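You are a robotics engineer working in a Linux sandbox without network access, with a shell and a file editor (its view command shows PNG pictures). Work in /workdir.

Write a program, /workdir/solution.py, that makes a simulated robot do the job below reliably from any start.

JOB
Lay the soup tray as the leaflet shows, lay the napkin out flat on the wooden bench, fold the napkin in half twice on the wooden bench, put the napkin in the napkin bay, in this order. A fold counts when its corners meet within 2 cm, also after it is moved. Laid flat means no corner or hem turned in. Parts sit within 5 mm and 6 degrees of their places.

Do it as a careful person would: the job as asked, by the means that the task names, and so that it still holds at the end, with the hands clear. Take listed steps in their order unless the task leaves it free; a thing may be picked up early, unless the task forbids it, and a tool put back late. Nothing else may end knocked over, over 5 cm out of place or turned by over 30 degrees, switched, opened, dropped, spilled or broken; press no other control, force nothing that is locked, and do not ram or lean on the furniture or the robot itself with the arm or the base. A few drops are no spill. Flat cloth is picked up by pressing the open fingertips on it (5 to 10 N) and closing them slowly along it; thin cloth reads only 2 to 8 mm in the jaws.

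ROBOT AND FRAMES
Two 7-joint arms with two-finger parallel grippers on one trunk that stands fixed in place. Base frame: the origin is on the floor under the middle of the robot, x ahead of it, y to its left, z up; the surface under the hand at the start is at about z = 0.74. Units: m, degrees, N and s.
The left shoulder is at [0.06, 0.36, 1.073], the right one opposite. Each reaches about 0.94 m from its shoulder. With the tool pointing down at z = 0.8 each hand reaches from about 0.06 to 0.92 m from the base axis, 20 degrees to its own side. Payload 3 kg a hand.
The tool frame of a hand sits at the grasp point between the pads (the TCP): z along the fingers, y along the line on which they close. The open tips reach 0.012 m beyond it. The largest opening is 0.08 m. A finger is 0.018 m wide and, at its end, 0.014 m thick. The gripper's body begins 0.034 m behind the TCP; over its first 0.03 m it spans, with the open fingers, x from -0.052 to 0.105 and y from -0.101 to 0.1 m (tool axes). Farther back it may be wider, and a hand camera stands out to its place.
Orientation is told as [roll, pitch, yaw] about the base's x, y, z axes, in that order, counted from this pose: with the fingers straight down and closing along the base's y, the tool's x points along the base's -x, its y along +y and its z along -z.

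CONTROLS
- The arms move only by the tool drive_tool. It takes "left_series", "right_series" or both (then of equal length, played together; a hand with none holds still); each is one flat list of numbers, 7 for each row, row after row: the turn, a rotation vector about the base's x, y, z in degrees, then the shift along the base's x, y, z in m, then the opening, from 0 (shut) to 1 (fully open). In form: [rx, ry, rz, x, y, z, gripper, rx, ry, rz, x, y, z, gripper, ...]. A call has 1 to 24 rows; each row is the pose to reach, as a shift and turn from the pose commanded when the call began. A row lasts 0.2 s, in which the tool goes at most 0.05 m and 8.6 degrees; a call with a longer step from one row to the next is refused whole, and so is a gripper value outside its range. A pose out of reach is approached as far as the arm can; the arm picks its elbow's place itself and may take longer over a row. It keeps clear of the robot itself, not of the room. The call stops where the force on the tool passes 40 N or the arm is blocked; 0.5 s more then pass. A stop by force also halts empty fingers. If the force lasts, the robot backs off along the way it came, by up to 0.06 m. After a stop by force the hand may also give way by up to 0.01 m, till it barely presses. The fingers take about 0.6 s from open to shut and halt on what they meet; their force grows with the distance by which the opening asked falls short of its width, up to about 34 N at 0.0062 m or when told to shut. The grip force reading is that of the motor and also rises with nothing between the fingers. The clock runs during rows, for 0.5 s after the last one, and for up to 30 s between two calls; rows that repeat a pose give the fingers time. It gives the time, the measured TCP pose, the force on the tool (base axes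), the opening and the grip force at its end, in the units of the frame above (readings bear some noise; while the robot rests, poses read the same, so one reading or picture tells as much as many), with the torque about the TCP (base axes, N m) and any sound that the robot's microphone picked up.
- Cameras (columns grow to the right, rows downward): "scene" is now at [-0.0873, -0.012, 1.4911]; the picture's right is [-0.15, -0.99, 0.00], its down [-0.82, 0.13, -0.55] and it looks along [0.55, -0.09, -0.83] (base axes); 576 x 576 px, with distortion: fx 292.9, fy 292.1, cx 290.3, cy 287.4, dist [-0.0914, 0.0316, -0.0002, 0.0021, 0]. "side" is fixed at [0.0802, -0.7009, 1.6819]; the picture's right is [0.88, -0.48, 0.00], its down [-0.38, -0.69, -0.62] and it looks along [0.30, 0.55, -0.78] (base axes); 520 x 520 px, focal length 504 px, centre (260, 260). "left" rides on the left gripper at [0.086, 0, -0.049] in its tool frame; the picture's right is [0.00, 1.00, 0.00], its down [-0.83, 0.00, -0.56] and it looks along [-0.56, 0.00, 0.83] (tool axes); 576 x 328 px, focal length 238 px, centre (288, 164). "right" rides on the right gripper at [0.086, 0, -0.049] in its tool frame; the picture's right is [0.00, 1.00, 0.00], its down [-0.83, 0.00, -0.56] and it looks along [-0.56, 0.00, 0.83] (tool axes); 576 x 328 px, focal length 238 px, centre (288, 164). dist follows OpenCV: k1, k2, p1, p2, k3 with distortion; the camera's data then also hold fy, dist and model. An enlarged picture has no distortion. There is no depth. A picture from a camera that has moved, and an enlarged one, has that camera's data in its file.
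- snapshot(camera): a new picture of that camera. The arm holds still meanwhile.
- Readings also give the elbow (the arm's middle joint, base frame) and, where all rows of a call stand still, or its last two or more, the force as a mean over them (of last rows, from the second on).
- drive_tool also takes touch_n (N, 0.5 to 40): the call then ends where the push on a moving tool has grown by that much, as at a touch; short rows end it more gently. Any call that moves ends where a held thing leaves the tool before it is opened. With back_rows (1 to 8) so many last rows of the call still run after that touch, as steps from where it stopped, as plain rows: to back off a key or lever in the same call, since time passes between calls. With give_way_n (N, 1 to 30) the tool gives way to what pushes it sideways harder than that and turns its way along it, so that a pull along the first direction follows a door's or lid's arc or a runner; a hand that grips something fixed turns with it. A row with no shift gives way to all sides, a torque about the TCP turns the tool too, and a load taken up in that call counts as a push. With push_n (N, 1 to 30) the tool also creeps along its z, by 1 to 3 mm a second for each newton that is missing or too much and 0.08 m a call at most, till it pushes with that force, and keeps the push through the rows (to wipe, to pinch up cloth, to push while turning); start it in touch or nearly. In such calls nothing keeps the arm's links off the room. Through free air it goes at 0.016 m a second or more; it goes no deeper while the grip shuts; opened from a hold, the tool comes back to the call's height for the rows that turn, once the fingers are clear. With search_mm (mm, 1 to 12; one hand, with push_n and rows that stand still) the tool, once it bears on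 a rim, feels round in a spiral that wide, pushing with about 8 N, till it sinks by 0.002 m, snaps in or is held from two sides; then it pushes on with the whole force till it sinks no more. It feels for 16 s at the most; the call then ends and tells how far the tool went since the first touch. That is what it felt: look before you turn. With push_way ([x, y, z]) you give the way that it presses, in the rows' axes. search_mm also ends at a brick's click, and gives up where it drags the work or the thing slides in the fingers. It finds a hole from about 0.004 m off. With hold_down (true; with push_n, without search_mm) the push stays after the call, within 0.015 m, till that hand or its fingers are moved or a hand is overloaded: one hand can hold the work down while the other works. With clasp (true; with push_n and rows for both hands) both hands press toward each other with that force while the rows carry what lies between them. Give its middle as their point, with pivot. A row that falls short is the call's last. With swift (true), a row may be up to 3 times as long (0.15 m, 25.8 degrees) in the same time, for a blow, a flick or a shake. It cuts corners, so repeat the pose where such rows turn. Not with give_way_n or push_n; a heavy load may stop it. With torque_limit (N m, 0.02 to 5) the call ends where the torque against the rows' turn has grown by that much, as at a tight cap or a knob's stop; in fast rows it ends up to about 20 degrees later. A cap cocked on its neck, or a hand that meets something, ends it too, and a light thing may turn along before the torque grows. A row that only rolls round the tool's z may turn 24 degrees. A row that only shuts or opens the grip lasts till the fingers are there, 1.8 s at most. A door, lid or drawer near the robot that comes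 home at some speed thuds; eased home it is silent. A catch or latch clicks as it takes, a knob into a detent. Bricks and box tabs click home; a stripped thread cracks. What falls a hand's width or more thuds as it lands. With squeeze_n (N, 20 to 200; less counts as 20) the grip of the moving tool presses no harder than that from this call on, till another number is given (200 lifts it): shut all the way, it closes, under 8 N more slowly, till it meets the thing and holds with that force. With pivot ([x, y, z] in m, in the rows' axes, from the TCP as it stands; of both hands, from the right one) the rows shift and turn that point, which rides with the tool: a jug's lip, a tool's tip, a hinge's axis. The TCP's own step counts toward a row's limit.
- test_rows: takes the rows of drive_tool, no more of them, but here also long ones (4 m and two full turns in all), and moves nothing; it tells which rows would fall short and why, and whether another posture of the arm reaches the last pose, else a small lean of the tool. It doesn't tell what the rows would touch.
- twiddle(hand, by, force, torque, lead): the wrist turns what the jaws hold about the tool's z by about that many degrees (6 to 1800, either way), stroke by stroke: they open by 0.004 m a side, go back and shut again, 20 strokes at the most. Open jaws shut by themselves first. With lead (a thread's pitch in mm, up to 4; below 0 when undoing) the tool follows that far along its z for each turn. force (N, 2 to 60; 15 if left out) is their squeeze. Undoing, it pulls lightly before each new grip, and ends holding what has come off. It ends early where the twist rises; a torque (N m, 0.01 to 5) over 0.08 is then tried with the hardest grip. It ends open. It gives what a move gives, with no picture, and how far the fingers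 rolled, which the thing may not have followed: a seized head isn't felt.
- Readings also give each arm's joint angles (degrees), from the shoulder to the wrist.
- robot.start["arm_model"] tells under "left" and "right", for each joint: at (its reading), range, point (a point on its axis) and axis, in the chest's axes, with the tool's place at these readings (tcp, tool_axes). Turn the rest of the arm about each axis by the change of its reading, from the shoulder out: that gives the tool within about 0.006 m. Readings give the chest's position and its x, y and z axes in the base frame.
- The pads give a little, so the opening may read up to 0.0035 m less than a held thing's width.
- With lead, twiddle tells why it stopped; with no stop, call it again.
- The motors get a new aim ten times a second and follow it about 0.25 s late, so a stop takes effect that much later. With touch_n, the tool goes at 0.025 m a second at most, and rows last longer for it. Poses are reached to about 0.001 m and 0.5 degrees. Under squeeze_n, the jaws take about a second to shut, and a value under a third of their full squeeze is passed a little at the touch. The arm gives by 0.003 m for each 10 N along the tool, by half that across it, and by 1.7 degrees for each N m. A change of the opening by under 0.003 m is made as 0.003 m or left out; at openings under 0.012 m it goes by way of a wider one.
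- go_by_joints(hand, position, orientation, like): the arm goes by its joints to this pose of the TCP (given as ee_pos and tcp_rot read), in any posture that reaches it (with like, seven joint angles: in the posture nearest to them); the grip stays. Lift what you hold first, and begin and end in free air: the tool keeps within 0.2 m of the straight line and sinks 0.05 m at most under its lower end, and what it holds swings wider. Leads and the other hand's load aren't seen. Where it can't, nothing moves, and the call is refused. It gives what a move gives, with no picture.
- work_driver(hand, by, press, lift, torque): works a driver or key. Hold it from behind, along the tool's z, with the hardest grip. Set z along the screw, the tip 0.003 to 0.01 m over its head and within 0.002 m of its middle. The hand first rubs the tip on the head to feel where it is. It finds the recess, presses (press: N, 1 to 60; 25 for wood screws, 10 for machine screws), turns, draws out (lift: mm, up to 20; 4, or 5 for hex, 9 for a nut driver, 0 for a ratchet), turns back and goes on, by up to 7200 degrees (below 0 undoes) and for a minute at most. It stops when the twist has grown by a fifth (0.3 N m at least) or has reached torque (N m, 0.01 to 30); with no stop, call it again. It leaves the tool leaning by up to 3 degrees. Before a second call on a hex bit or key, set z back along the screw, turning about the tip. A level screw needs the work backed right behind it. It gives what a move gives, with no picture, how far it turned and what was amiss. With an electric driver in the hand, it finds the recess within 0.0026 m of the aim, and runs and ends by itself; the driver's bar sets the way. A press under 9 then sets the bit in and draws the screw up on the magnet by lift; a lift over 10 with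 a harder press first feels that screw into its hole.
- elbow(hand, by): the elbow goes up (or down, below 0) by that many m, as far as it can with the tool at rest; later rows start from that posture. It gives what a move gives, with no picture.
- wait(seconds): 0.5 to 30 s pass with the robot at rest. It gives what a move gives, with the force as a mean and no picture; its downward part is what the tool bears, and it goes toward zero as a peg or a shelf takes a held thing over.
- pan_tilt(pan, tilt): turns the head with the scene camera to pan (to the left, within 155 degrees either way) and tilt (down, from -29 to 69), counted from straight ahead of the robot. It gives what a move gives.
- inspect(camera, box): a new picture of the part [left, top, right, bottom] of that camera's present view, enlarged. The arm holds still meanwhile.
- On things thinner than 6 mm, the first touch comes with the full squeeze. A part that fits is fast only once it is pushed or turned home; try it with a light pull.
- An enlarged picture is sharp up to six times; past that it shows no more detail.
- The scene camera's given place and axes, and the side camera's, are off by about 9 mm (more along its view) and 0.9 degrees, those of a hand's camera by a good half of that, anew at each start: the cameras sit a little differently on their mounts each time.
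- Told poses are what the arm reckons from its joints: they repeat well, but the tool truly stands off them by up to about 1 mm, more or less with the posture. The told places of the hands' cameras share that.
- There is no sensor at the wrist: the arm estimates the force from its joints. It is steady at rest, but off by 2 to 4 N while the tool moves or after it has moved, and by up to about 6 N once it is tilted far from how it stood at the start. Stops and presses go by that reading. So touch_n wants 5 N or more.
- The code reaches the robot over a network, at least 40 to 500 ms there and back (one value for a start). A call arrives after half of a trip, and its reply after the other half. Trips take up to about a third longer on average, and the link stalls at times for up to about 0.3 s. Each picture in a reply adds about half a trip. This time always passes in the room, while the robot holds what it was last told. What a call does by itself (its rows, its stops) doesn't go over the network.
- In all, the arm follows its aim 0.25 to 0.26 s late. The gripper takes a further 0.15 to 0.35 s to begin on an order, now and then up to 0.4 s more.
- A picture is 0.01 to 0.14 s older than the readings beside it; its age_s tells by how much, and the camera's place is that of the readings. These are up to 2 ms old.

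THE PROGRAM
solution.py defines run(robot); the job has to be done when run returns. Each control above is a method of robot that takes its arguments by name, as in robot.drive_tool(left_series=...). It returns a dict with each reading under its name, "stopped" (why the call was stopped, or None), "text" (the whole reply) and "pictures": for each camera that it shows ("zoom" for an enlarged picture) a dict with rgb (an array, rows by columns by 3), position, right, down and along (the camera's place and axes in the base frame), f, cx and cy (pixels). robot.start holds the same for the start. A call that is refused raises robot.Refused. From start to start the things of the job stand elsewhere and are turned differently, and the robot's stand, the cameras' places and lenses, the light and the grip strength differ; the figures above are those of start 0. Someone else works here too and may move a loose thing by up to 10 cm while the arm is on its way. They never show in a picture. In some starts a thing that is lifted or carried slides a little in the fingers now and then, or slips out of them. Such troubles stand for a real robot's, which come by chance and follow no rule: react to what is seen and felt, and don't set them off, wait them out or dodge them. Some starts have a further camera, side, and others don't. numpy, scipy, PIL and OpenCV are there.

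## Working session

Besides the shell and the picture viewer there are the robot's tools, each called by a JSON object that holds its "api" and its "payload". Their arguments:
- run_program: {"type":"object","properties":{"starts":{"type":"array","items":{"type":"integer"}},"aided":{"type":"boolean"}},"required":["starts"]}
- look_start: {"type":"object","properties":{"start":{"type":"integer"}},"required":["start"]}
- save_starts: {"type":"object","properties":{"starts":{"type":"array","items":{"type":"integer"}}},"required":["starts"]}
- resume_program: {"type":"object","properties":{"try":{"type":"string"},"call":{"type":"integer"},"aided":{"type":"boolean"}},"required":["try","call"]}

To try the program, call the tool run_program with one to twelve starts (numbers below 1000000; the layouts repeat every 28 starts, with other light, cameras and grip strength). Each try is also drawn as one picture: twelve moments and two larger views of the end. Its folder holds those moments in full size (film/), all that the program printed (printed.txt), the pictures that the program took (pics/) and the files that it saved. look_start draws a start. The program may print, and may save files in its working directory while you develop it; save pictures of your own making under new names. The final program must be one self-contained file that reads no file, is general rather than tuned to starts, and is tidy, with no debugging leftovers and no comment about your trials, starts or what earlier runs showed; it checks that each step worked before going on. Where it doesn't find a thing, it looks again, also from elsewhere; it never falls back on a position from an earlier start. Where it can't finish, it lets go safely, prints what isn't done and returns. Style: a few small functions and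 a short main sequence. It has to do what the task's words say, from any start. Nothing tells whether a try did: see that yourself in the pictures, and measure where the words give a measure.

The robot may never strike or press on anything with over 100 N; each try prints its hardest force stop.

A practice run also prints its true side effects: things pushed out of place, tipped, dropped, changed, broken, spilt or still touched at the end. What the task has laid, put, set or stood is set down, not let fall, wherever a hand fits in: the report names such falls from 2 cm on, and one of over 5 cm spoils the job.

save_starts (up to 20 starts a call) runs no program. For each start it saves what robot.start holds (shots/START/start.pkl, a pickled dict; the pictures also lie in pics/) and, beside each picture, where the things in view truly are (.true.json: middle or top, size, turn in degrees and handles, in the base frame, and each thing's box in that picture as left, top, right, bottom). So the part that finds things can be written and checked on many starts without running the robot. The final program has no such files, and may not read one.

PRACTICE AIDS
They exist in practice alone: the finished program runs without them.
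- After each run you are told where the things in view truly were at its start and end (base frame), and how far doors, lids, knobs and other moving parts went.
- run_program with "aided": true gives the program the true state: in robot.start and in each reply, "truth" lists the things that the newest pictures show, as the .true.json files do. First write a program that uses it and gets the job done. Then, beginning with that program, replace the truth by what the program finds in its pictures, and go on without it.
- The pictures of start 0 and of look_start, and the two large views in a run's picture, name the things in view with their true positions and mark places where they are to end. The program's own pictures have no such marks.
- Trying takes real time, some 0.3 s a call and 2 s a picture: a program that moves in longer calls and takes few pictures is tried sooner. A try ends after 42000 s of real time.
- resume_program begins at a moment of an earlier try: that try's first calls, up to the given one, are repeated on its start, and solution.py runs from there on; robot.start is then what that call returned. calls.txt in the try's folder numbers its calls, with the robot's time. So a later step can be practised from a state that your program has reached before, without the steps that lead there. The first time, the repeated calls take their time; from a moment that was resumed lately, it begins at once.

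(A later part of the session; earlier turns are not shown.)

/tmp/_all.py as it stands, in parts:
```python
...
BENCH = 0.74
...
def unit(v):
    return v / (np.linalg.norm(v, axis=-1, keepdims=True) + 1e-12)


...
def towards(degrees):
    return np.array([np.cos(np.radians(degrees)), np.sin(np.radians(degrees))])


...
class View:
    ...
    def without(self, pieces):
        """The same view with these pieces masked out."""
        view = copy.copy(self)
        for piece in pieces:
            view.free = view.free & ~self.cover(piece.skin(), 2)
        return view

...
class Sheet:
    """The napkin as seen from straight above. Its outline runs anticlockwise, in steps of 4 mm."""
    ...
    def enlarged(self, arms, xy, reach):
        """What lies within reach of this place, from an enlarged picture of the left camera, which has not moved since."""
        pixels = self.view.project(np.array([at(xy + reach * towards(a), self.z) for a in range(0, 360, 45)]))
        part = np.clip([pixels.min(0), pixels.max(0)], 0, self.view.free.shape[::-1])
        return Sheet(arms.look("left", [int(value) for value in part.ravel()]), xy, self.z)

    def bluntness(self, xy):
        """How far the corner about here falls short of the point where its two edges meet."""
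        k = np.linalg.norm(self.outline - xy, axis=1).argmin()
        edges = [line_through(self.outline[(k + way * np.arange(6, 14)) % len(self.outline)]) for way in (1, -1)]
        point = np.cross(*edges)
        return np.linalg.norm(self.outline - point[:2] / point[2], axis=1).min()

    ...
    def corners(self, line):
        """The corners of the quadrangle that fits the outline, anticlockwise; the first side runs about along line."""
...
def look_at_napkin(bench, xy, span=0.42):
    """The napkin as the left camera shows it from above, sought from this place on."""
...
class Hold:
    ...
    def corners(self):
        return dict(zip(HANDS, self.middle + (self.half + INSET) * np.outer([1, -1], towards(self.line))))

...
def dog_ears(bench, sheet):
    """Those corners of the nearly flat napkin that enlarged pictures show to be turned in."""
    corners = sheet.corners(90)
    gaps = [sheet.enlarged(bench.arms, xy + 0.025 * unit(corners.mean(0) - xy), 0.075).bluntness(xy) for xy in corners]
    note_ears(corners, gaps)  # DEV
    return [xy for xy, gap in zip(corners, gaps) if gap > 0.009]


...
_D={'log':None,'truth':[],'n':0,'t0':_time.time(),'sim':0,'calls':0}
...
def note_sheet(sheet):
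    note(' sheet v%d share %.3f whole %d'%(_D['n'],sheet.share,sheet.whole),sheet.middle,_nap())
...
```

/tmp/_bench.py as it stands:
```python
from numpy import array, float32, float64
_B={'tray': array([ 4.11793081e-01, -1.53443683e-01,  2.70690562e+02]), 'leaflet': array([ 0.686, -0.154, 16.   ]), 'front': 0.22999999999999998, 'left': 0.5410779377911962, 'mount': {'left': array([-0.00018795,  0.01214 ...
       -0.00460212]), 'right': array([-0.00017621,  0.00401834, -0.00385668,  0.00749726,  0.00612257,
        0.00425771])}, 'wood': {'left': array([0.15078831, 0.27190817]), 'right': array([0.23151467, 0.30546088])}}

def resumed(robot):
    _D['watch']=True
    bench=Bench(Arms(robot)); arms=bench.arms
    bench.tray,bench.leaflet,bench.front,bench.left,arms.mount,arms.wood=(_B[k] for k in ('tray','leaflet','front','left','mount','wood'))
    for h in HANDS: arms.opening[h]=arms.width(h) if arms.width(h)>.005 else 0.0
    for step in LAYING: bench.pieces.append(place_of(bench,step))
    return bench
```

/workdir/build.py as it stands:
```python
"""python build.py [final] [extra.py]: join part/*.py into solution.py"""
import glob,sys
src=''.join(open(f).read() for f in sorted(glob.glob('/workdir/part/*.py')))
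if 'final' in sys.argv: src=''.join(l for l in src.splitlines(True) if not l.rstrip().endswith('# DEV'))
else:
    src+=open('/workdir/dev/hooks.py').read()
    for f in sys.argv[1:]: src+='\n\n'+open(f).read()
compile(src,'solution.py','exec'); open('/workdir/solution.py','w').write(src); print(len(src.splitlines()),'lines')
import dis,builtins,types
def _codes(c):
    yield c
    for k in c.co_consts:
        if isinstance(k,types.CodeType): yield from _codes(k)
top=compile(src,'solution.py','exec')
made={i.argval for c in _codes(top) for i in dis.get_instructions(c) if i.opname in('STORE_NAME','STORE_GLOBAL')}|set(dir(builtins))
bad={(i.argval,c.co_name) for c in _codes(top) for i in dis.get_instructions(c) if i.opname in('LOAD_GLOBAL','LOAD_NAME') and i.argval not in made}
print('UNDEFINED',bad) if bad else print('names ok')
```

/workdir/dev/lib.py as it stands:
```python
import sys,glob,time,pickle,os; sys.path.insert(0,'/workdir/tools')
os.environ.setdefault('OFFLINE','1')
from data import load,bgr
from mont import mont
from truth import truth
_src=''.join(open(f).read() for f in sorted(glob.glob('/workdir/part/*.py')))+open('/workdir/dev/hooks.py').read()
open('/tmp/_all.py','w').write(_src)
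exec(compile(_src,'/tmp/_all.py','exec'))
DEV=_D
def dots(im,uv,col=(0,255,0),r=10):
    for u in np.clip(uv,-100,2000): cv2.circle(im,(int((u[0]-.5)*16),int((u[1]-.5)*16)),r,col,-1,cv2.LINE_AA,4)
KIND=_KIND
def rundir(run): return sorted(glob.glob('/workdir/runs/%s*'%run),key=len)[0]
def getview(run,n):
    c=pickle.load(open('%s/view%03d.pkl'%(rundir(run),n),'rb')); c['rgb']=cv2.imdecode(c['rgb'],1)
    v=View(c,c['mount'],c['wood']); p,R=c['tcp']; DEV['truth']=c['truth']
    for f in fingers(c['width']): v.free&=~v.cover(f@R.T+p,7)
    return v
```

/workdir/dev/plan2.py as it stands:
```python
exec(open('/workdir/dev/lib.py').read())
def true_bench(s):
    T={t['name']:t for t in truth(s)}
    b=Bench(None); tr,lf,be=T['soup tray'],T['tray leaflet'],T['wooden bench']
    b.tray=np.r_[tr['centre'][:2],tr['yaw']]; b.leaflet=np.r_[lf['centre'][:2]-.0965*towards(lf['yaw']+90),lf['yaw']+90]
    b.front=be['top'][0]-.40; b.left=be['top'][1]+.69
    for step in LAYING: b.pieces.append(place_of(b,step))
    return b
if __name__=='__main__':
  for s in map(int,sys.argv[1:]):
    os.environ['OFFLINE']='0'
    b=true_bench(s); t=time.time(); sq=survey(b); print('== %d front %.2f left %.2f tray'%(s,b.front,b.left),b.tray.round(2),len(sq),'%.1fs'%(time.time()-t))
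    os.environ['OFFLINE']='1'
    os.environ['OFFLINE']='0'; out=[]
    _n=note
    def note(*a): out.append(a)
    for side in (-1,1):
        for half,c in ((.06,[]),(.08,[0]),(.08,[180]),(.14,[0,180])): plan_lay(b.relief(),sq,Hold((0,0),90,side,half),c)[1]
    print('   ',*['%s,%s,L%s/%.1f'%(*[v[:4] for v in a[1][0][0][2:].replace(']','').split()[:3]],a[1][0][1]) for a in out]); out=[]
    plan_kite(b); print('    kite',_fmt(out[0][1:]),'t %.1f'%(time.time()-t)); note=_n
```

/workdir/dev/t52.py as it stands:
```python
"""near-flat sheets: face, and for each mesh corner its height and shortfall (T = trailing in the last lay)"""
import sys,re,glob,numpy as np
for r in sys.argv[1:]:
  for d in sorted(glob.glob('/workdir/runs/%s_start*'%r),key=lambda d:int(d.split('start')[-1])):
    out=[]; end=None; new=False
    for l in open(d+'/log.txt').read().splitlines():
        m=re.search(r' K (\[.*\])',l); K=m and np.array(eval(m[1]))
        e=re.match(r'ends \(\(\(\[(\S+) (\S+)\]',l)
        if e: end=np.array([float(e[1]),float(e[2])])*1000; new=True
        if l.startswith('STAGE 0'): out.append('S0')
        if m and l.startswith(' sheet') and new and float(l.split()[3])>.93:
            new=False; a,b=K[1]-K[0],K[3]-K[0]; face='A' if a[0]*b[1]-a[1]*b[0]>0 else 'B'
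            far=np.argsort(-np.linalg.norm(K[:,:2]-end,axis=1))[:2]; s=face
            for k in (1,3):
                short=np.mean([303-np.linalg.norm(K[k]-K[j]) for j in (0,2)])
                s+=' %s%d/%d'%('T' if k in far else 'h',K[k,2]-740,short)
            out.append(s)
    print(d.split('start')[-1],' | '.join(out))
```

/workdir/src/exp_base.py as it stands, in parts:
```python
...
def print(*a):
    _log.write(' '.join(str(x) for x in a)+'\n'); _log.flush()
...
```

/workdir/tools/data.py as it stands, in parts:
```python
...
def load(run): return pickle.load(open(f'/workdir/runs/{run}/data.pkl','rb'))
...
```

```bash
cd /workdir; python - <<'E'
import cv2,numpy as np
a=[cv2.imread('runs/097_start27/p_%d.jpg'%k) for k in (0,1)]
h=min(x.shape[0] for x in a)
cv2.imwrite('view/a.png',np.hstack([x[:h] for x in a])); print([x.shape for x in a])
E
cat runs/097_start27/log.txt | cut -c1-200 | grep -v '^ *go\|^$' | head -60; python dev/t52.py 095; cat dev/hooks.py
```

```text
[(328, 576, 3), (328, 576, 3)]
   (0.0777 0.0782) NAP open 1.00 top 0.754 d [303, 306, 295, 298, 431, 418] K [[584, 506, 741], [776, 271, 741], [540, 77, 743], [360, 310, 754]]
  start (0.0777 0.0782) NAP open 1.00 top 0.754 d [303, 306, 295, 298, 431, 418] K [[584, 506, 741], [776, 271, 741], [540, 77, 743], [360, 310, 754]]
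  view 1 left [13.8 -28.7 -29 167.2 -9.2 44.5 -63.9]
repose right [0.3623 0.3098 0.91] (64.4 43.1 1.7 78.5 -1.2 58.3 -18.6)
   down (0.0777 0.0242) NAP open 1.00 top 0.756 d [303, 306, 293, 297, 431, 416] K [[584, 506, 741], [776, 271, 741], [540, 77, 743], [362, 309, 756]]
   shut (0.0777 0.0014) NAP open 1.00 top 0.750 d [303, 306, 294, 296, 431, 416] K [[584, 506, 741], [776, 271, 741], [540, 77, 743], [362, 311, 750]]
   turned (0.0777 0.0014) NAP open 0.95 top 0.764 d [303, 306, 235, 235, 431, 306] K [[584, 506, 741], [776, 271, 741], [540, 77, 743], [472, 301, 764]]
   back (0.0777 0.0014) NAP open 1.00 top 0.776 d [303, 306, 290, 292, 431, 409] K [[584, 506, 741], [776, 271, 741], [540, 77, 743], [370, 310, 776]]
  cured 0.016 (0.0777 0.0304) NAP open 1.00 top 0.747 d [303, 306, 302, 304, 431, 428] K [[584, 506, 741], [776, 271, 741], [540, 77, 743], [350, 312, 745]]
  view 2 left [13 -28.5 -28 167.1 -8.2 44.7 -64.4]
24 A h1/5 T14/2 | A T1/-1 h2/2 | S0 | A T4/3 h1/12 | A h8/1 T3/2 | S0
25 B h2/7 T9/6 | S0 | A T1/16 h1/17 | A h1/0 T1/25 | A T1/13 h1/4 | A h1/19 T1/6 | A h1/3 T1/15 | A h1/4 T1/17 | A T1/14 h1/32
26 B h1/1 T1/0 | S0
27 B h3/2 T25/16 | B T2/-3 h24/14 | B h3/-1 T22/9 | S0
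32 B h2/0 T14/10 | S0 | B h3/0 T11/3 | S0
38 B h2/4 T1/33 | B h6/5 T2/12
39 A h2/5 T1/3 | A h2/4 T1/6 | A h3/3 T1/22 | A h2/0 T1/19 | A h2/-1 T1/20 | A h1/0 T1/20 | A h2/0 T1/21 | A h2/0 T1/19 | S0
41 B T7/2 h18/16 | S0 | B T10/9 h1/31 | B T8/0 h1/24 | B h1/13 T14/24
46 A T1/0 h1/11 | A h1/-1 T1/0 | S0 | A T1/0 h1/16 | A h1/-2 T1/15 | A h1/-3 T1/15 | A h1/-1 T1/15
49 A h1/26 T19/11 | A T1/11 h1/3 | A h1/6 T1/-1 | A T1/8 h1/-2 | A h1/22 T1/0 | A T1/11 h1/-1 | S0
50 B T1/15 h9/12 | B h1/21 T19/9 | B T1/18 h6/7 | B h11/30 T7/1 | B T1/16 h7/1 | B h6/29 T7/1 | B T1/15 h7/3 | B h11/31 T6/7 | B T1/17 h6/2 | B h11/29 T7/0
51 B h1/-1 T1/-1 | S0 | A h5/1 T1/9 | S0 | B T1/4 h14/11 | S0


# ---- dev hooks
import time as _time, pickle as _pickle, os as _os
np.set_printoptions(suppress=True, precision=4, linewidth=200)
_KIND={'straw bowl stand':'stand','clay soup bowl':'bowl','soup bowl lid':'lid','sauce dish':'dish','cork coaster':'coaster','red clay tumbler':'tumbler','salt shaker':'shaker'}
_D={'log':None,'truth':[],'n':0,'t0':_time.time(),'sim':0,'calls':0}
def _fmt(x):
    if isinstance(x,(float,np.floating)): return '%.4g'%x
    if isinstance(x,(tuple,list)): return '('+' '.join(_fmt(y) for y in x)+')'
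    if isinstance(x,np.ndarray): return '['+' '.join(_fmt(y) for y in np.round(x.astype(float),4).ravel())+']'
    return str(x)
def note(*a):
    line=' '.join(_fmt(x) for x in a)
    if _os.environ.get('OFFLINE'):
        if _os.environ['OFFLINE']=='1': print(line)
        return
    if _D['log'] is None: _D['log']=open('log.txt','a')
    _D['log'].write(line+'\n'); _D['log'].flush()
def note_move(arms,path,origin,options):
    s=arms.state; _D['sim']=s['time_s']
    note('  go t=%.1f r=%d'%(s['time_s'],_time.time()-_D['t0']),s['stopped'] or '',options or '',*[(h[0],np.array(s[h+'_ee_pos']),np.array(s[h+'_tcp_rot']),'err',round(1000*np.linalg.norm(s[h+'_ee_pos']-origin[h][0]),1),np.array(s[h+'_contact_force']),s[h+'_gripper_width'],s[h+'_grip_force']) for h in path])
def note_view(arms,hand,reply,view):
    _D['n']+=1; _D['truth']=reply.get('truth') or []
    note('  view',_D['n'],hand,np.array(arms.state[hand+'_joint angles']))
    pic=dict(view.picture); pic['rgb']=cv2.imencode('.png',pic['rgb'])[1]
    pic.update(tcp=arms.pose(hand),width=arms.width(hand),mount=arms.mount[hand],wood=arms.wood[hand],truth=_D['truth'],hand=hand)
    _pickle.dump(pic,open('view%03d.pkl'%_D['n'],'wb'))
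def _true(piece):
    T=[t for t in _D['truth'] if _KIND.get(t['name'])==piece.kind]
    if not T: return ''
    t=min(T,key=lambda t:distance(t['centre'],piece.middle))
    return 'true err %s tilt %s'%(_fmt(((piece.middle-t['centre'])*1000).round(1)),t['tilt'])
def note_piece(tag,piece,before=None):
    note(' ',tag,piece.kind,piece.middle,'tilt %.1f m %.2f c %.2f'%(piece.tilt(),piece.match,getattr(piece,'colour',-1)),'' if before is None else ('moved',((piece.middle-before.middle)*1000).round(1)),_true(piece))
def note_tray(tag,tray,quality,mount=None):
    T=[t for t in _D['truth'] if t['name']=='soup tray']
    note(' ',tag,tray,'q %.2f'%quality,'' if mount is None else np.r_[np.degrees(mount[:3]),mount[3:]*1000].round(2),T and (T[0]['centre'],T[0]['yaw']))
def note_leaflet(L):
    T=[t for t in _D['truth'] if 'leaflet' in t['name']]
    note('  leaflet',L,T and L-np.r_[T[0]['centre'][:2]-.0965*towards(T[0]['yaw']+90),T[0]['yaw']+90])
def note_held(arms,held,seen):
    s=seen.within(*arms.pose('right')); T=[t for t in _D['truth'] if _KIND.get(t['name'])==held.kind]
    p,R=arms.pose('right')
    tr=T and ((min((np.array(t['centre']) for t in T),key=lambda c:distance(c,seen.middle))-p)@R-held.middle)*1000
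    note('  held',held.kind,'seen-model',((s.middle-held.middle)*1000).round(1),'turn %.1f m %.2f'%(angle(s.axis,held.axis),seen.match),'true-model',tr if len(T)==0 else tr.round(1))
def _nap():
    T=[t for t in _D['truth'] if t['name']=='napkin']
    if not T: return 'napkin unseen'
    K=np.array(T[0]['own_corners']); _D['K']=K
    d=[int(round(1000*np.linalg.norm(K[i]-K[j]))) for i,j in ((0,1),(1,2),(2,3),(3,0),(0,2),(1,3))]
    return 'NAP open %.2f top %.3f d %s K %s'%(T[0]['lies_open'],T[0]['top_z'],d,(K*1000).round().astype(int).tolist())
def note_sheet(sheet):
    note(' sheet v%d share %.3f whole %d'%(_D['n'],sheet.share,sheet.whole),sheet.middle,_nap())
def note_cloth(arms,tag):
    if not _D.get('watch'): return note(' ',tag,[arms.width(h) for h in HANDS])
    r=arms.robot.snapshot(camera='scene'); _D['truth']=r.get('truth') or []
    note(' ',tag,[arms.width(h) for h in HANDS],_nap())
def _snap(arms,tag,cams):
    _D['k']=_D.get('k',0)+1
    for c in cams:
        r=arms.robot.snapshot(camera=c); cv2.imwrite('s%03d_%s_%s.jpg'%(_D['k'],tag.replace(' ','_'),c[0]),r['pictures'][c]['rgb'][...,::-1])
def _off(hold):
    K=_D['K']; out=[]
    for h,c in hold.corners().items():
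        k=K[np.argsort(np.linalg.norm(K[:,:2]-c,axis=1))[:2]]
        out.append([(int(1000*(q[:2]-c)@towards(hold.way)),int(1000*(q[:2]-c)@towards(hold.line)),int(1000*(q[2]-BENCH))) for q in k if distance(q,c)<0.1])
    return out
def note_snap(arms,tag,end=None,cams=HANDS):
    if _D.get('watch') and tag in _D.get('snaps',()): _snap(arms,tag,cams)
    if tag in ('low','down') and tag not in _D.get('snaps',()): return
    note_cloth(arms,tag)
    if end is not None and 'K' in _D and _D.get('watch'): note('  OFF',_off(end))
def note_corners(hold,corners):
    _nap(); K=_D.get('K')
    note('  corners',*[None if c is None else ('moved',((c-e)*1000).round(0),'err',None if K is None else ((c-K[np.linalg.norm(K[:,:2]-c,axis=1).argmin(),:2])*1000).round(0)) for c,e in zip(corners,hold.corners().values())])
def note_fold(n):
    note('STAGE',n,'t=%d'%_D['sim'],_nap())
def note_strip(bench,end):
    if not _D.get('watch'): return
    arms=bench.arms
    arms.go({h:(at(arms.pose(h)[0],BENCH+0.06),) for h in HANDS})
    arms.go(end.wider(-0.025).astride(0.07),hold=1)
    for h in HANDS: bench.look(h)
    note('STRIPVIEWS',_D['n']-1,_D['n'],str(end),_nap())
def note_quarter(bench,corners):
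    if not _D.get('watch') or 'K' not in _D: return
    c=corners[np.linalg.norm(corners-np.median(_D['K'],0)[:2],axis=1).argmin()]
    with contextlib.suppress(Unfinished):
        v=bench.view('left',c,0.2,30 if c[1]<-0.05 else 0,5); p=v.project(np.array([at(c+0.07*towards(a),FLOOR+.01) for a in range(0,360,45)]))
        bench.arms.look('left',[int(x) for x in np.clip([p.min(0),p.max(0)],0,(576,328)).ravel()]); note('  cornerzoom',_D['n'],_nap())
def enough_lays():
    _D['flats']=_D.get('flats',0)+1; note('FLAT',_D['flats'])
    return _D['flats']>=_D.get('want',1) or _D['sim']>_D.get('limit',1e9)-130

def note_step(bench,name):
    note('STEP',name,'t=%d'%_D['sim'])
    if name.startswith('lay the tray'): _pickle.dump(dict(tray=bench.tray,leaflet=bench.leaflet,front=bench.front,left=bench.left,mount=bench.arms.mount,wood=bench.arms.wood),open('bench.pkl','wb'))
def note_ears(corners,gaps):
    _nap(); K=_D.get('K')
    note('EARS v%d'%_D['n'],[(round(1000*g,1),None if K is None else int(1000*np.linalg.norm(K[:,:2]-c,axis=1).min())) for c,g in zip(corners,gaps)])
```

View /workdir/view/a.png

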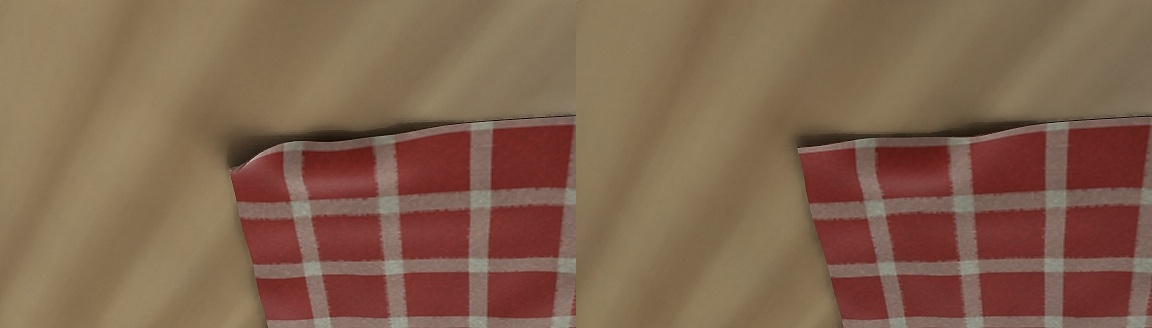

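```bash
cd /workdir; cat dev/res.sh; cat > dev/exp/e98.py <<'E'
def run(robot):
    bench=resumed(robot); arms=bench.arms
    sheet=look_at_napkin(bench,(0.56,0.29)); corners=sheet.corners(90); mid=corners.mean(0)
    dog_ears(bench,sheet)
    for yaw,slant in ((-130,50),(-100,50),(-70,50),(-45,50),(-80,40),(80,40)):
        view=bench.view('left',mid-0.06*towards(yaw),0.4,yaw,slant)
        s=Sheet(view.without(bench.pieces),mid,BENCH+0.001); note_sheet(s)
        print(yaw,slant,_D['n'],view.eye.round(2),s.share,s.whole,[round(1000*s.enlarged(arms,xy+0.025*unit(mid-xy),0.075).bluntness(xy),1) for xy in corners],_D['sim'])
    print(corners,_D['K'])
E
bash dev/res.sh 095_start27 dev/exp/e98.py
```

```text
#!/bin/bash
# res.sh RUN exp.py : dev build for a resume, with the bench of that run
cd /workdir
python - "$1" <<'P' > /tmp/_bench.py
import sys,pickle,glob,numpy as np
d=pickle.load(open(sorted(glob.glob('/workdir/runs/%s*'%sys.argv[1]),key=len)[0]+'/bench.pkl','rb'))
print('from numpy import array, float32, float64\n_B=%r'%{k:(v if not isinstance(v,np.floating) else float(v)) for k,v in d.items()})
print('''
def resumed(robot):
    _D['watch']=True
    bench=Bench(Arms(robot)); arms=bench.arms
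    bench.tray,bench.leaflet,bench.front,bench.left,arms.mount,arms.wood=(_B[k] for k in ('tray','leaflet','front','left','mount','wood'))
    for h in HANDS: arms.opening[h]=arms.width(h) if arms.width(h)>.005 else 0.0
    for step in LAYING: bench.pieces.append(place_of(bench,step))
    return bench
''')
P
python build.py /tmp/_bench.py "${@:2}"
2172 lines
names ok
```

{"api": "resume_program", "payload": {"try": "095_start27", "call": 223, "aided": true}}

```text
start 27: the program ran to its end; ended at 471 s after 43 calls; force stops 0; side effects: none; picture: runs/098_start27/film.png
truly, at the start (base frame, m): soup tray middle [0.412, -0.153, 0.751], turned -89.0 degrees; straw bowl stand middle [0.328, -0.429, 0.762], turned -90.0 degrees; clay soup bowl middle [0.332, -0.557, 0.781], turned -90.0 degrees; soup bowl lid middle [0.443, -0.513, 0.771], turned -90.0 degrees; sauce dish middle [0.663, -0.478, 0.757], turned 93.0 degrees; sauce dish middle [0.552, -0.634, 0.762], turned -176.0 degrees; sauce dish middle [0.44, -0.633, 0.762], turned -14.0 degrees; cork coaster middle [0.434, -0.409, 0.757], turned -90.0 degrees; red clay tumbler middle [0.537, -0.405, 0.786], turned 1.0 degrees; salt shaker middle [0.599, -0.535, 0.779], turned -14.0 degrees; napkin middle [0.837, 0.349, 0.757], its own corners [[0.818, 0.308, 0.741], [0.762, 0.353, 0.741], [0.766, 0.47, 0.764], [0.936, 0.292, 0.741]], 32% lying open; wooden bench top [0.63, -0.15, 0.74], turned -90.0 degrees; napkin bay top [0.364, -0.091, 0.746], turned -89.0 degrees; tray leaflet middle [0.776, -0.127, 0.873], turned -74.0 degrees; table ware board middle [0.44, -0.495, 0.745], turned -90.0 degrees
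truly, at the end (base frame, m): soup tray middle [0.412, -0.153, 0.751], turned -89.0 degrees; straw bowl stand middle [0.328, -0.429, 0.762], turned -90.0 degrees; clay soup bowl middle [0.332, -0.557, 0.781], turned -90.0 degrees; soup bowl lid middle [0.443, -0.513, 0.771], turned -90.0 degrees; sauce dish middle [0.663, -0.478, 0.757], turned 93.0 degrees; sauce dish middle [0.552, -0.634, 0.762], turned -176.0 degrees; sauce dish middle [0.44, -0.633, 0.762], turned -14.0 degrees; cork coaster middle [0.434, -0.409, 0.757], turned -90.0 degrees; red clay tumbler middle [0.537, -0.405, 0.786], turned 1.0 degrees; salt shaker middle [0.599, -0.535, 0.779], turned -14.0 degrees; napkin middle [0.562, 0.29, 0.741], its own corners [[0.584, 0.506, 0.741], [0.776, 0.271, 0.741], [0.54, 0.077, 0.743], [0.36, 0.31, 0.754]], 100% lying open; wooden bench top [0.63, -0.15, 0.74], turned -90.0 degrees; napkin bay top [0.364, -0.091, 0.746], turned -89.0 degrees; tray leaflet middle [0.776, -0.127, 0.873], turned -74.0 degrees; table ware board middle [0.44, -0.495, 0.745], turned -90.0 degrees
-130 50 6 [0.8  0.58 1.  ] 0.917488888888889 True [np.float64(4.3), np.float64(0.3), np.float64(8.7), np.float64(3.6)] 448.8
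-100 50 11 [0.62 0.66 1.  ] 0.9428666666666669 True [np.float64(2.9), np.float64(2.2), np.float64(2.9), np.float64(9.0)] 451.9
-70 50 16 [0.43 0.64 1.  ] 0.9130222222222224 True [np.float64(11.8), np.float64(4.1), np.float64(5.9), np.float64(9.5)] 455.1
-45 50 21 [0.31 0.55 1.01] 0.9196777777777779 True [np.float64(8.8), np.float64(7.5), np.float64(9.3), np.float64(2.3)] 458.0
-80 40 26 [0.5  0.61 1.05] 1.0305666666666669 True [np.float64(3.3), np.float64(2.3), np.float64(4.1), np.float64(1.9)] 461.3
80 40 31 [ 0.51 -0.03  1.05] 0.9894666666666668 True [np.float64(1.5), np.float64(1.3), np.float64(7.0), np.float64(4.5)] 469.5
[[0.7756 0.2702]
 [0.5807 0.5045]
 [0.3488 0.3093]
 [0.5396 0.0735]] [[0.584 0.506 0.741]
 [0.776 0.271 0.741]
 [0.54  0.077 0.743]
 [0.36  0.31  0.754]]
```

```bash
cd /workdir; sed -n 1,30p dev/t51.py; python - <<'E'
import cv2,numpy as np,pickle
rows=[]
for base in (1,6,11,16,21,26,31):
    r=[]
    for k in range(5):
        p=pickle.load(open('runs/098_start27/view%03d.pkl'%(base+k),'rb')); im=cv2.imdecode(p['rgb'],1)[...,::-1]
        r.append(cv2.resize(im,(320,182),interpolation=cv2.INTER_AREA))
    rows.append(np.hstack(r))
cv2.imwrite('view/a.png',np.vstack(rows))
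E
```

```text
"""zooms of given mesh corners: RUN_start:lastview:corner"""
exec(open('/workdir/dev/lib.py').read())
ims=[]
for a in sys.argv[1:]:
    r,v,j=a.split(':'); j=int(j); best=None
    for n in range(int(v)-3,int(v)+1):
        p=pickle.load(open(rundir(r)+'/view%03d.pkl'%n,'rb')); T=[x for x in p['truth'] if x['name']=='napkin']
        if not T: continue
        K=np.array(T[0]['own_corners']); q=K[j]-p['position']; uv=np.r_[p['cx']+p['f']*(q@p['right'])/(q@p['along']),p['cy']+p['f']*(q@p['down'])/(q@p['along'])]
        d=np.linalg.norm(uv-[p['cx'],p['cy']]); im=cv2.imdecode(p['rgb'],1)[...,::-1].copy(); d=np.linalg.norm(uv-np.array(im.shape[1::-1])/2)
        if best is None or d<best[0]: best=d,im,uv,K[j,2]
    _,im,uv,z=best; cv2.circle(im,tuple(int(x) for x in uv),6,(0,255,255),1); im=cv2.resize(im,(330,330)); cv2.putText(im,'%s z%.0f'%(a.split('start')[-1],1000*(z-.74)),(4,16),0,.5,(255,255,255),2); ims.append(im)
while len(ims)%4: ims.append(np.zeros_like(ims[0]))
cv2.imwrite('/workdir/view/a.png',np.vstack([np.hstack(ims[i:i+4]) for i in range(0,len(ims),4)]))
```

View /workdir/view/a.png

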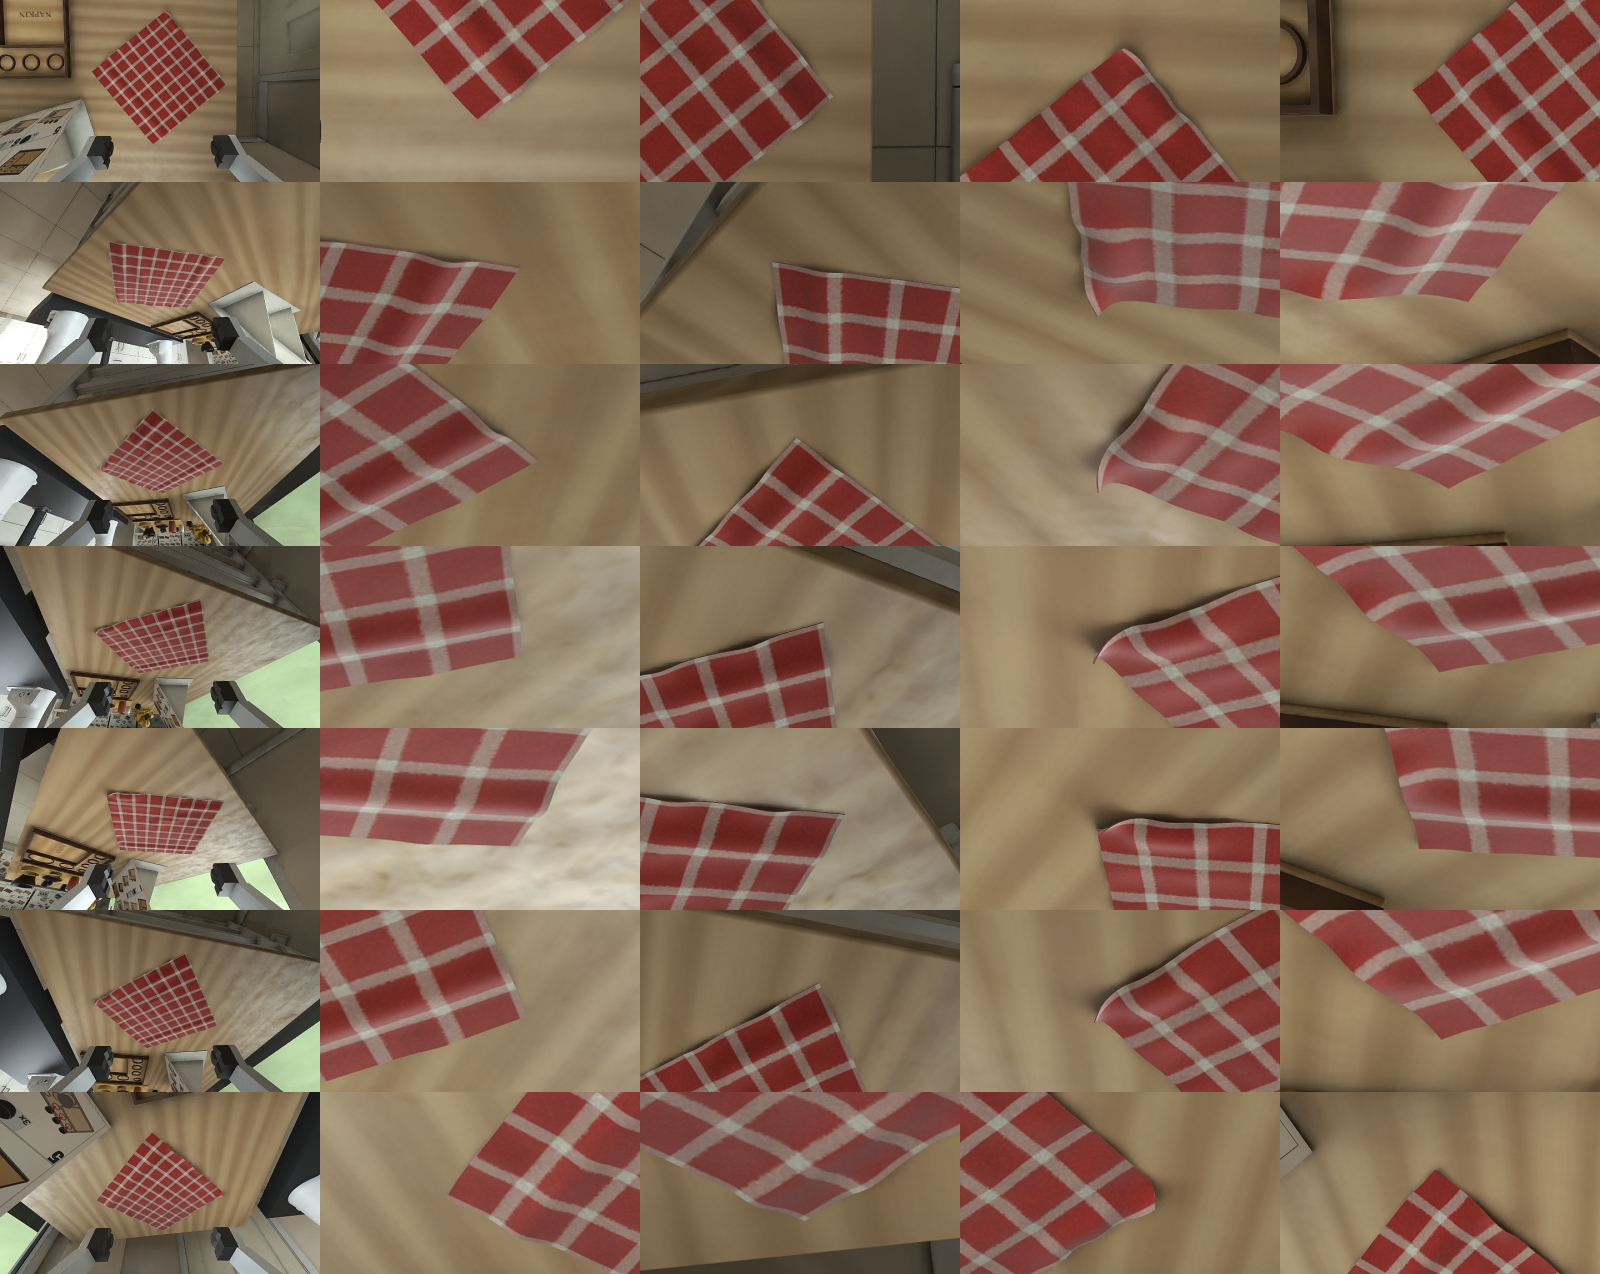

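```bash
cd /workdir; grep EARS runs/098_start27/log.txt; cat dev/lib.py; cat dev/plan4.py; cat dev/cloth_run.py; cat tools/ed.py
```

```text
EARS v5 ((3.1 0) (3.9 3) (2.1 11) (2.2 3))
import sys,glob,time,pickle,os; sys.path.insert(0,'/workdir/tools')
os.environ.setdefault('OFFLINE','1')
from data import load,bgr
from mont import mont
from truth import truth
_src=''.join(open(f).read() for f in sorted(glob.glob('/workdir/part/*.py')))+open('/workdir/dev/hooks.py').read()
open('/tmp/_all.py','w').write(_src)
exec(compile(_src,'/tmp/_all.py','exec'))
DEV=_D
def dots(im,uv,col=(0,255,0),r=10):
    for u in np.clip(uv,-100,2000): cv2.circle(im,(int((u[0]-.5)*16),int((u[1]-.5)*16)),r,col,-1,cv2.LINE_AA,4)
KIND=_KIND
def rundir(run): return sorted(glob.glob('/workdir/runs/%s*'%run),key=len)[0]
def getview(run,n):
    c=pickle.load(open('%s/view%03d.pkl'%(rundir(run),n),'rb')); c['rgb']=cv2.imdecode(c['rgb'],1)
    v=View(c,c['mount'],c['wood']); p,R=c['tcp']; DEV['truth']=c['truth']
    for f in fingers(c['width']): v.free&=~v.cover(f@R.T+p,7)
    return v
import sys; A=sys.argv[1:]; sys.argv=sys.argv[:1]
exec(open('/workdir/dev/plan2.py').read())
os.environ['OFFLINE']='0'
def opts(bench,hang,aside):
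    def poses(way, yaw, tilt):
        end = on_tray(bench.tray, BAY) + (hang - SIDE / 4 - 0.01) * towards(way) + 0.75 * aside * towards(yaw)
        steps = [(-hang - 0.008, 0.27), (-hang - 0.008, hang + 0.02), (-hang, hang - 0.002), (-hang / 2 + 0.012, hang / 2 + 0.022),
                 (0, 0.025 + max(tilt, 0) / 2000), (0.045, 0.055)]
        return [fingertips(end + run * towards(way), z + FLOOR - BENCH, tool(yaw), way, tilt) for run, z in steps]
    relief=bench.relief(); out=[]
    for k in range(4):
        way=bench.tray[2]+90*k; row=[]
        for tilt in (40,33,26,18,10,0):
            w=poses(way,way-90,tilt); st=max(strain('left',*p) for p in w[1:]); cr=max(relief.crowding(hand_points(GAPE)@r.T+p) for p,r in w[2:])
            row.append((cr+1.5*st**2+40*max(st-.9,0)+(40-tilt)/8,tilt,st,cr))
        c=min(row); out.append('%3d:%4.1f t%2d s%.1f c%.0f'%(way%360,*c))
    return ' '.join(out)
for s in map(int,A):
    b=true_bench(s)
    print(s,_fmt(on_tray(b.tray,BAY).round(2)),'+',opts(b,.13,.03),'| -',opts(b,.13,-.03))
import re as _re
def start_no(robot):
    m=_re.search(r'start(\d+)',_os.getcwd())
    key=tuple(np.round(robot.start['left_ee_pos'],3))
    return int(m[1]) if m else _STARTS.get(key,0)
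def setup(robot):
    _D['watch']=True
    bench=Bench(Arms(robot))
    robot.pan_tilt(pan=22,tilt=52)
    bench.rest("right"); bench.find_tray("left"); bench.find_edges(); bench.rest("left")
    bench.find_tray("right"); bench.find_leaflet(); bench.travel("right",*STANDBY)
    for step in LAYING: bench.pieces.append(place_of(bench,step))
    _pickle.dump(dict(tray=bench.tray,leaflet=bench.leaflet,front=bench.front,left=bench.left,mount=bench.arms.mount,wood=bench.arms.wood),open('bench.pkl','wb'))
    return bench
_look=look_at_napkin
def look_at_napkin(bench,xy,span=0.42):
    sheet=_look(bench,xy,span)
    if span<0.35 and sheet.share<0.6:
        p=sheet.view.project(np.c_[sheet.outline,np.full(len(sheet.outline),BENCH+.005)]); a,b=p.min(0)-12,p.max(0)+12
        with contextlib.suppress(Exception): bench.arms.look('left',[int(max(a[0],0)),int(max(a[1],0)),int(min(b[0],576)),int(min(b[1],328))]); note('  zoom',_D['n'])
    return sheet
def run(robot):
    global PLEAT,FOOT
    s=start_no(robot); note('start',s,_os.getcwd())
    _D['limit']=1150; _D['snaps']=('in bay',)
    bench=setup(robot)
    try:
        while _D['sim']<_D['limit']-330: serve_napkin(bench); note('DONE')
    except Unfinished as trouble: note('UNFINISHED',trouble)
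    except Exception:
        import traceback; note('CRASH',traceback.format_exc())
_ORDER=[0,1,3,5,7,11,12,13,15,20,21,22]
_STARTS={(0.496, 0.175, 1.02): 0, (0.518, 0.177, 1.041): 1, (0.601, 0.231, 1.052): 2, (0.539, 0.196, 1.068): 3, (0.577, 0.224, 1.039): 4, (0.5, 0.152, 0.999): 5, (0.602, 0.341, 1.073): 6, (0.406, 0.056, 1.067): 7, (0.508, 0.179, 1.046): 8, (0.632, 0.28, 1.065): 9, (0.546, 0.287, 1.076): 10, (0.437, 0.278, 1.038): 11, (0.613, 0.281, 1.048): 12, (0.541, 0.272, 1.045): 13, (0.594, 0.186, 0.999): 14, (0.601, 0.212, 1.014): 15, (0.477, 0.274, 1.029): 16, (0.605, 0.242, 1.035): 17, (0.596, 0.336, 0.978): 18, (0.629, 0.187, 1.016): 19, (0.54, 0.174, 1.031): 20, (0.581, 0.255, 1.047): 21, (0.65, 0.253, 1.061): 22, (0.619, 0.213, 0.978): 23, (0.637, 0.162, 1.003): 24, (0.577, 0.165, 1.036): 25, (0.564, 0.221, 0.999): 26, (0.492, 0.18, 1.069): 27}
def sub(f,a,b):
    f='/workdir/part/'+f.replace('.py','')+'.py' if '/' not in f else f
    s=open(f).read(); assert s.count(a)==1,(f,a,s.count(a)); open(f,'w').write(s.replace(a,b))
def swap(f,start,end,new):
    """replace from start up to (not including) end; end None = to the end of file"""
    f='/workdir/part/'+f.replace('.py','')+'.py' if '/' not in f else f
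    s=open(f).read(); assert s.count(start)==1,(f,start,s.count(start)); i=s.index(start); j=len(s) if end is None else s.index(end,i+1)
    open(f,'w').write(s[:i]+new+s[j:])
```

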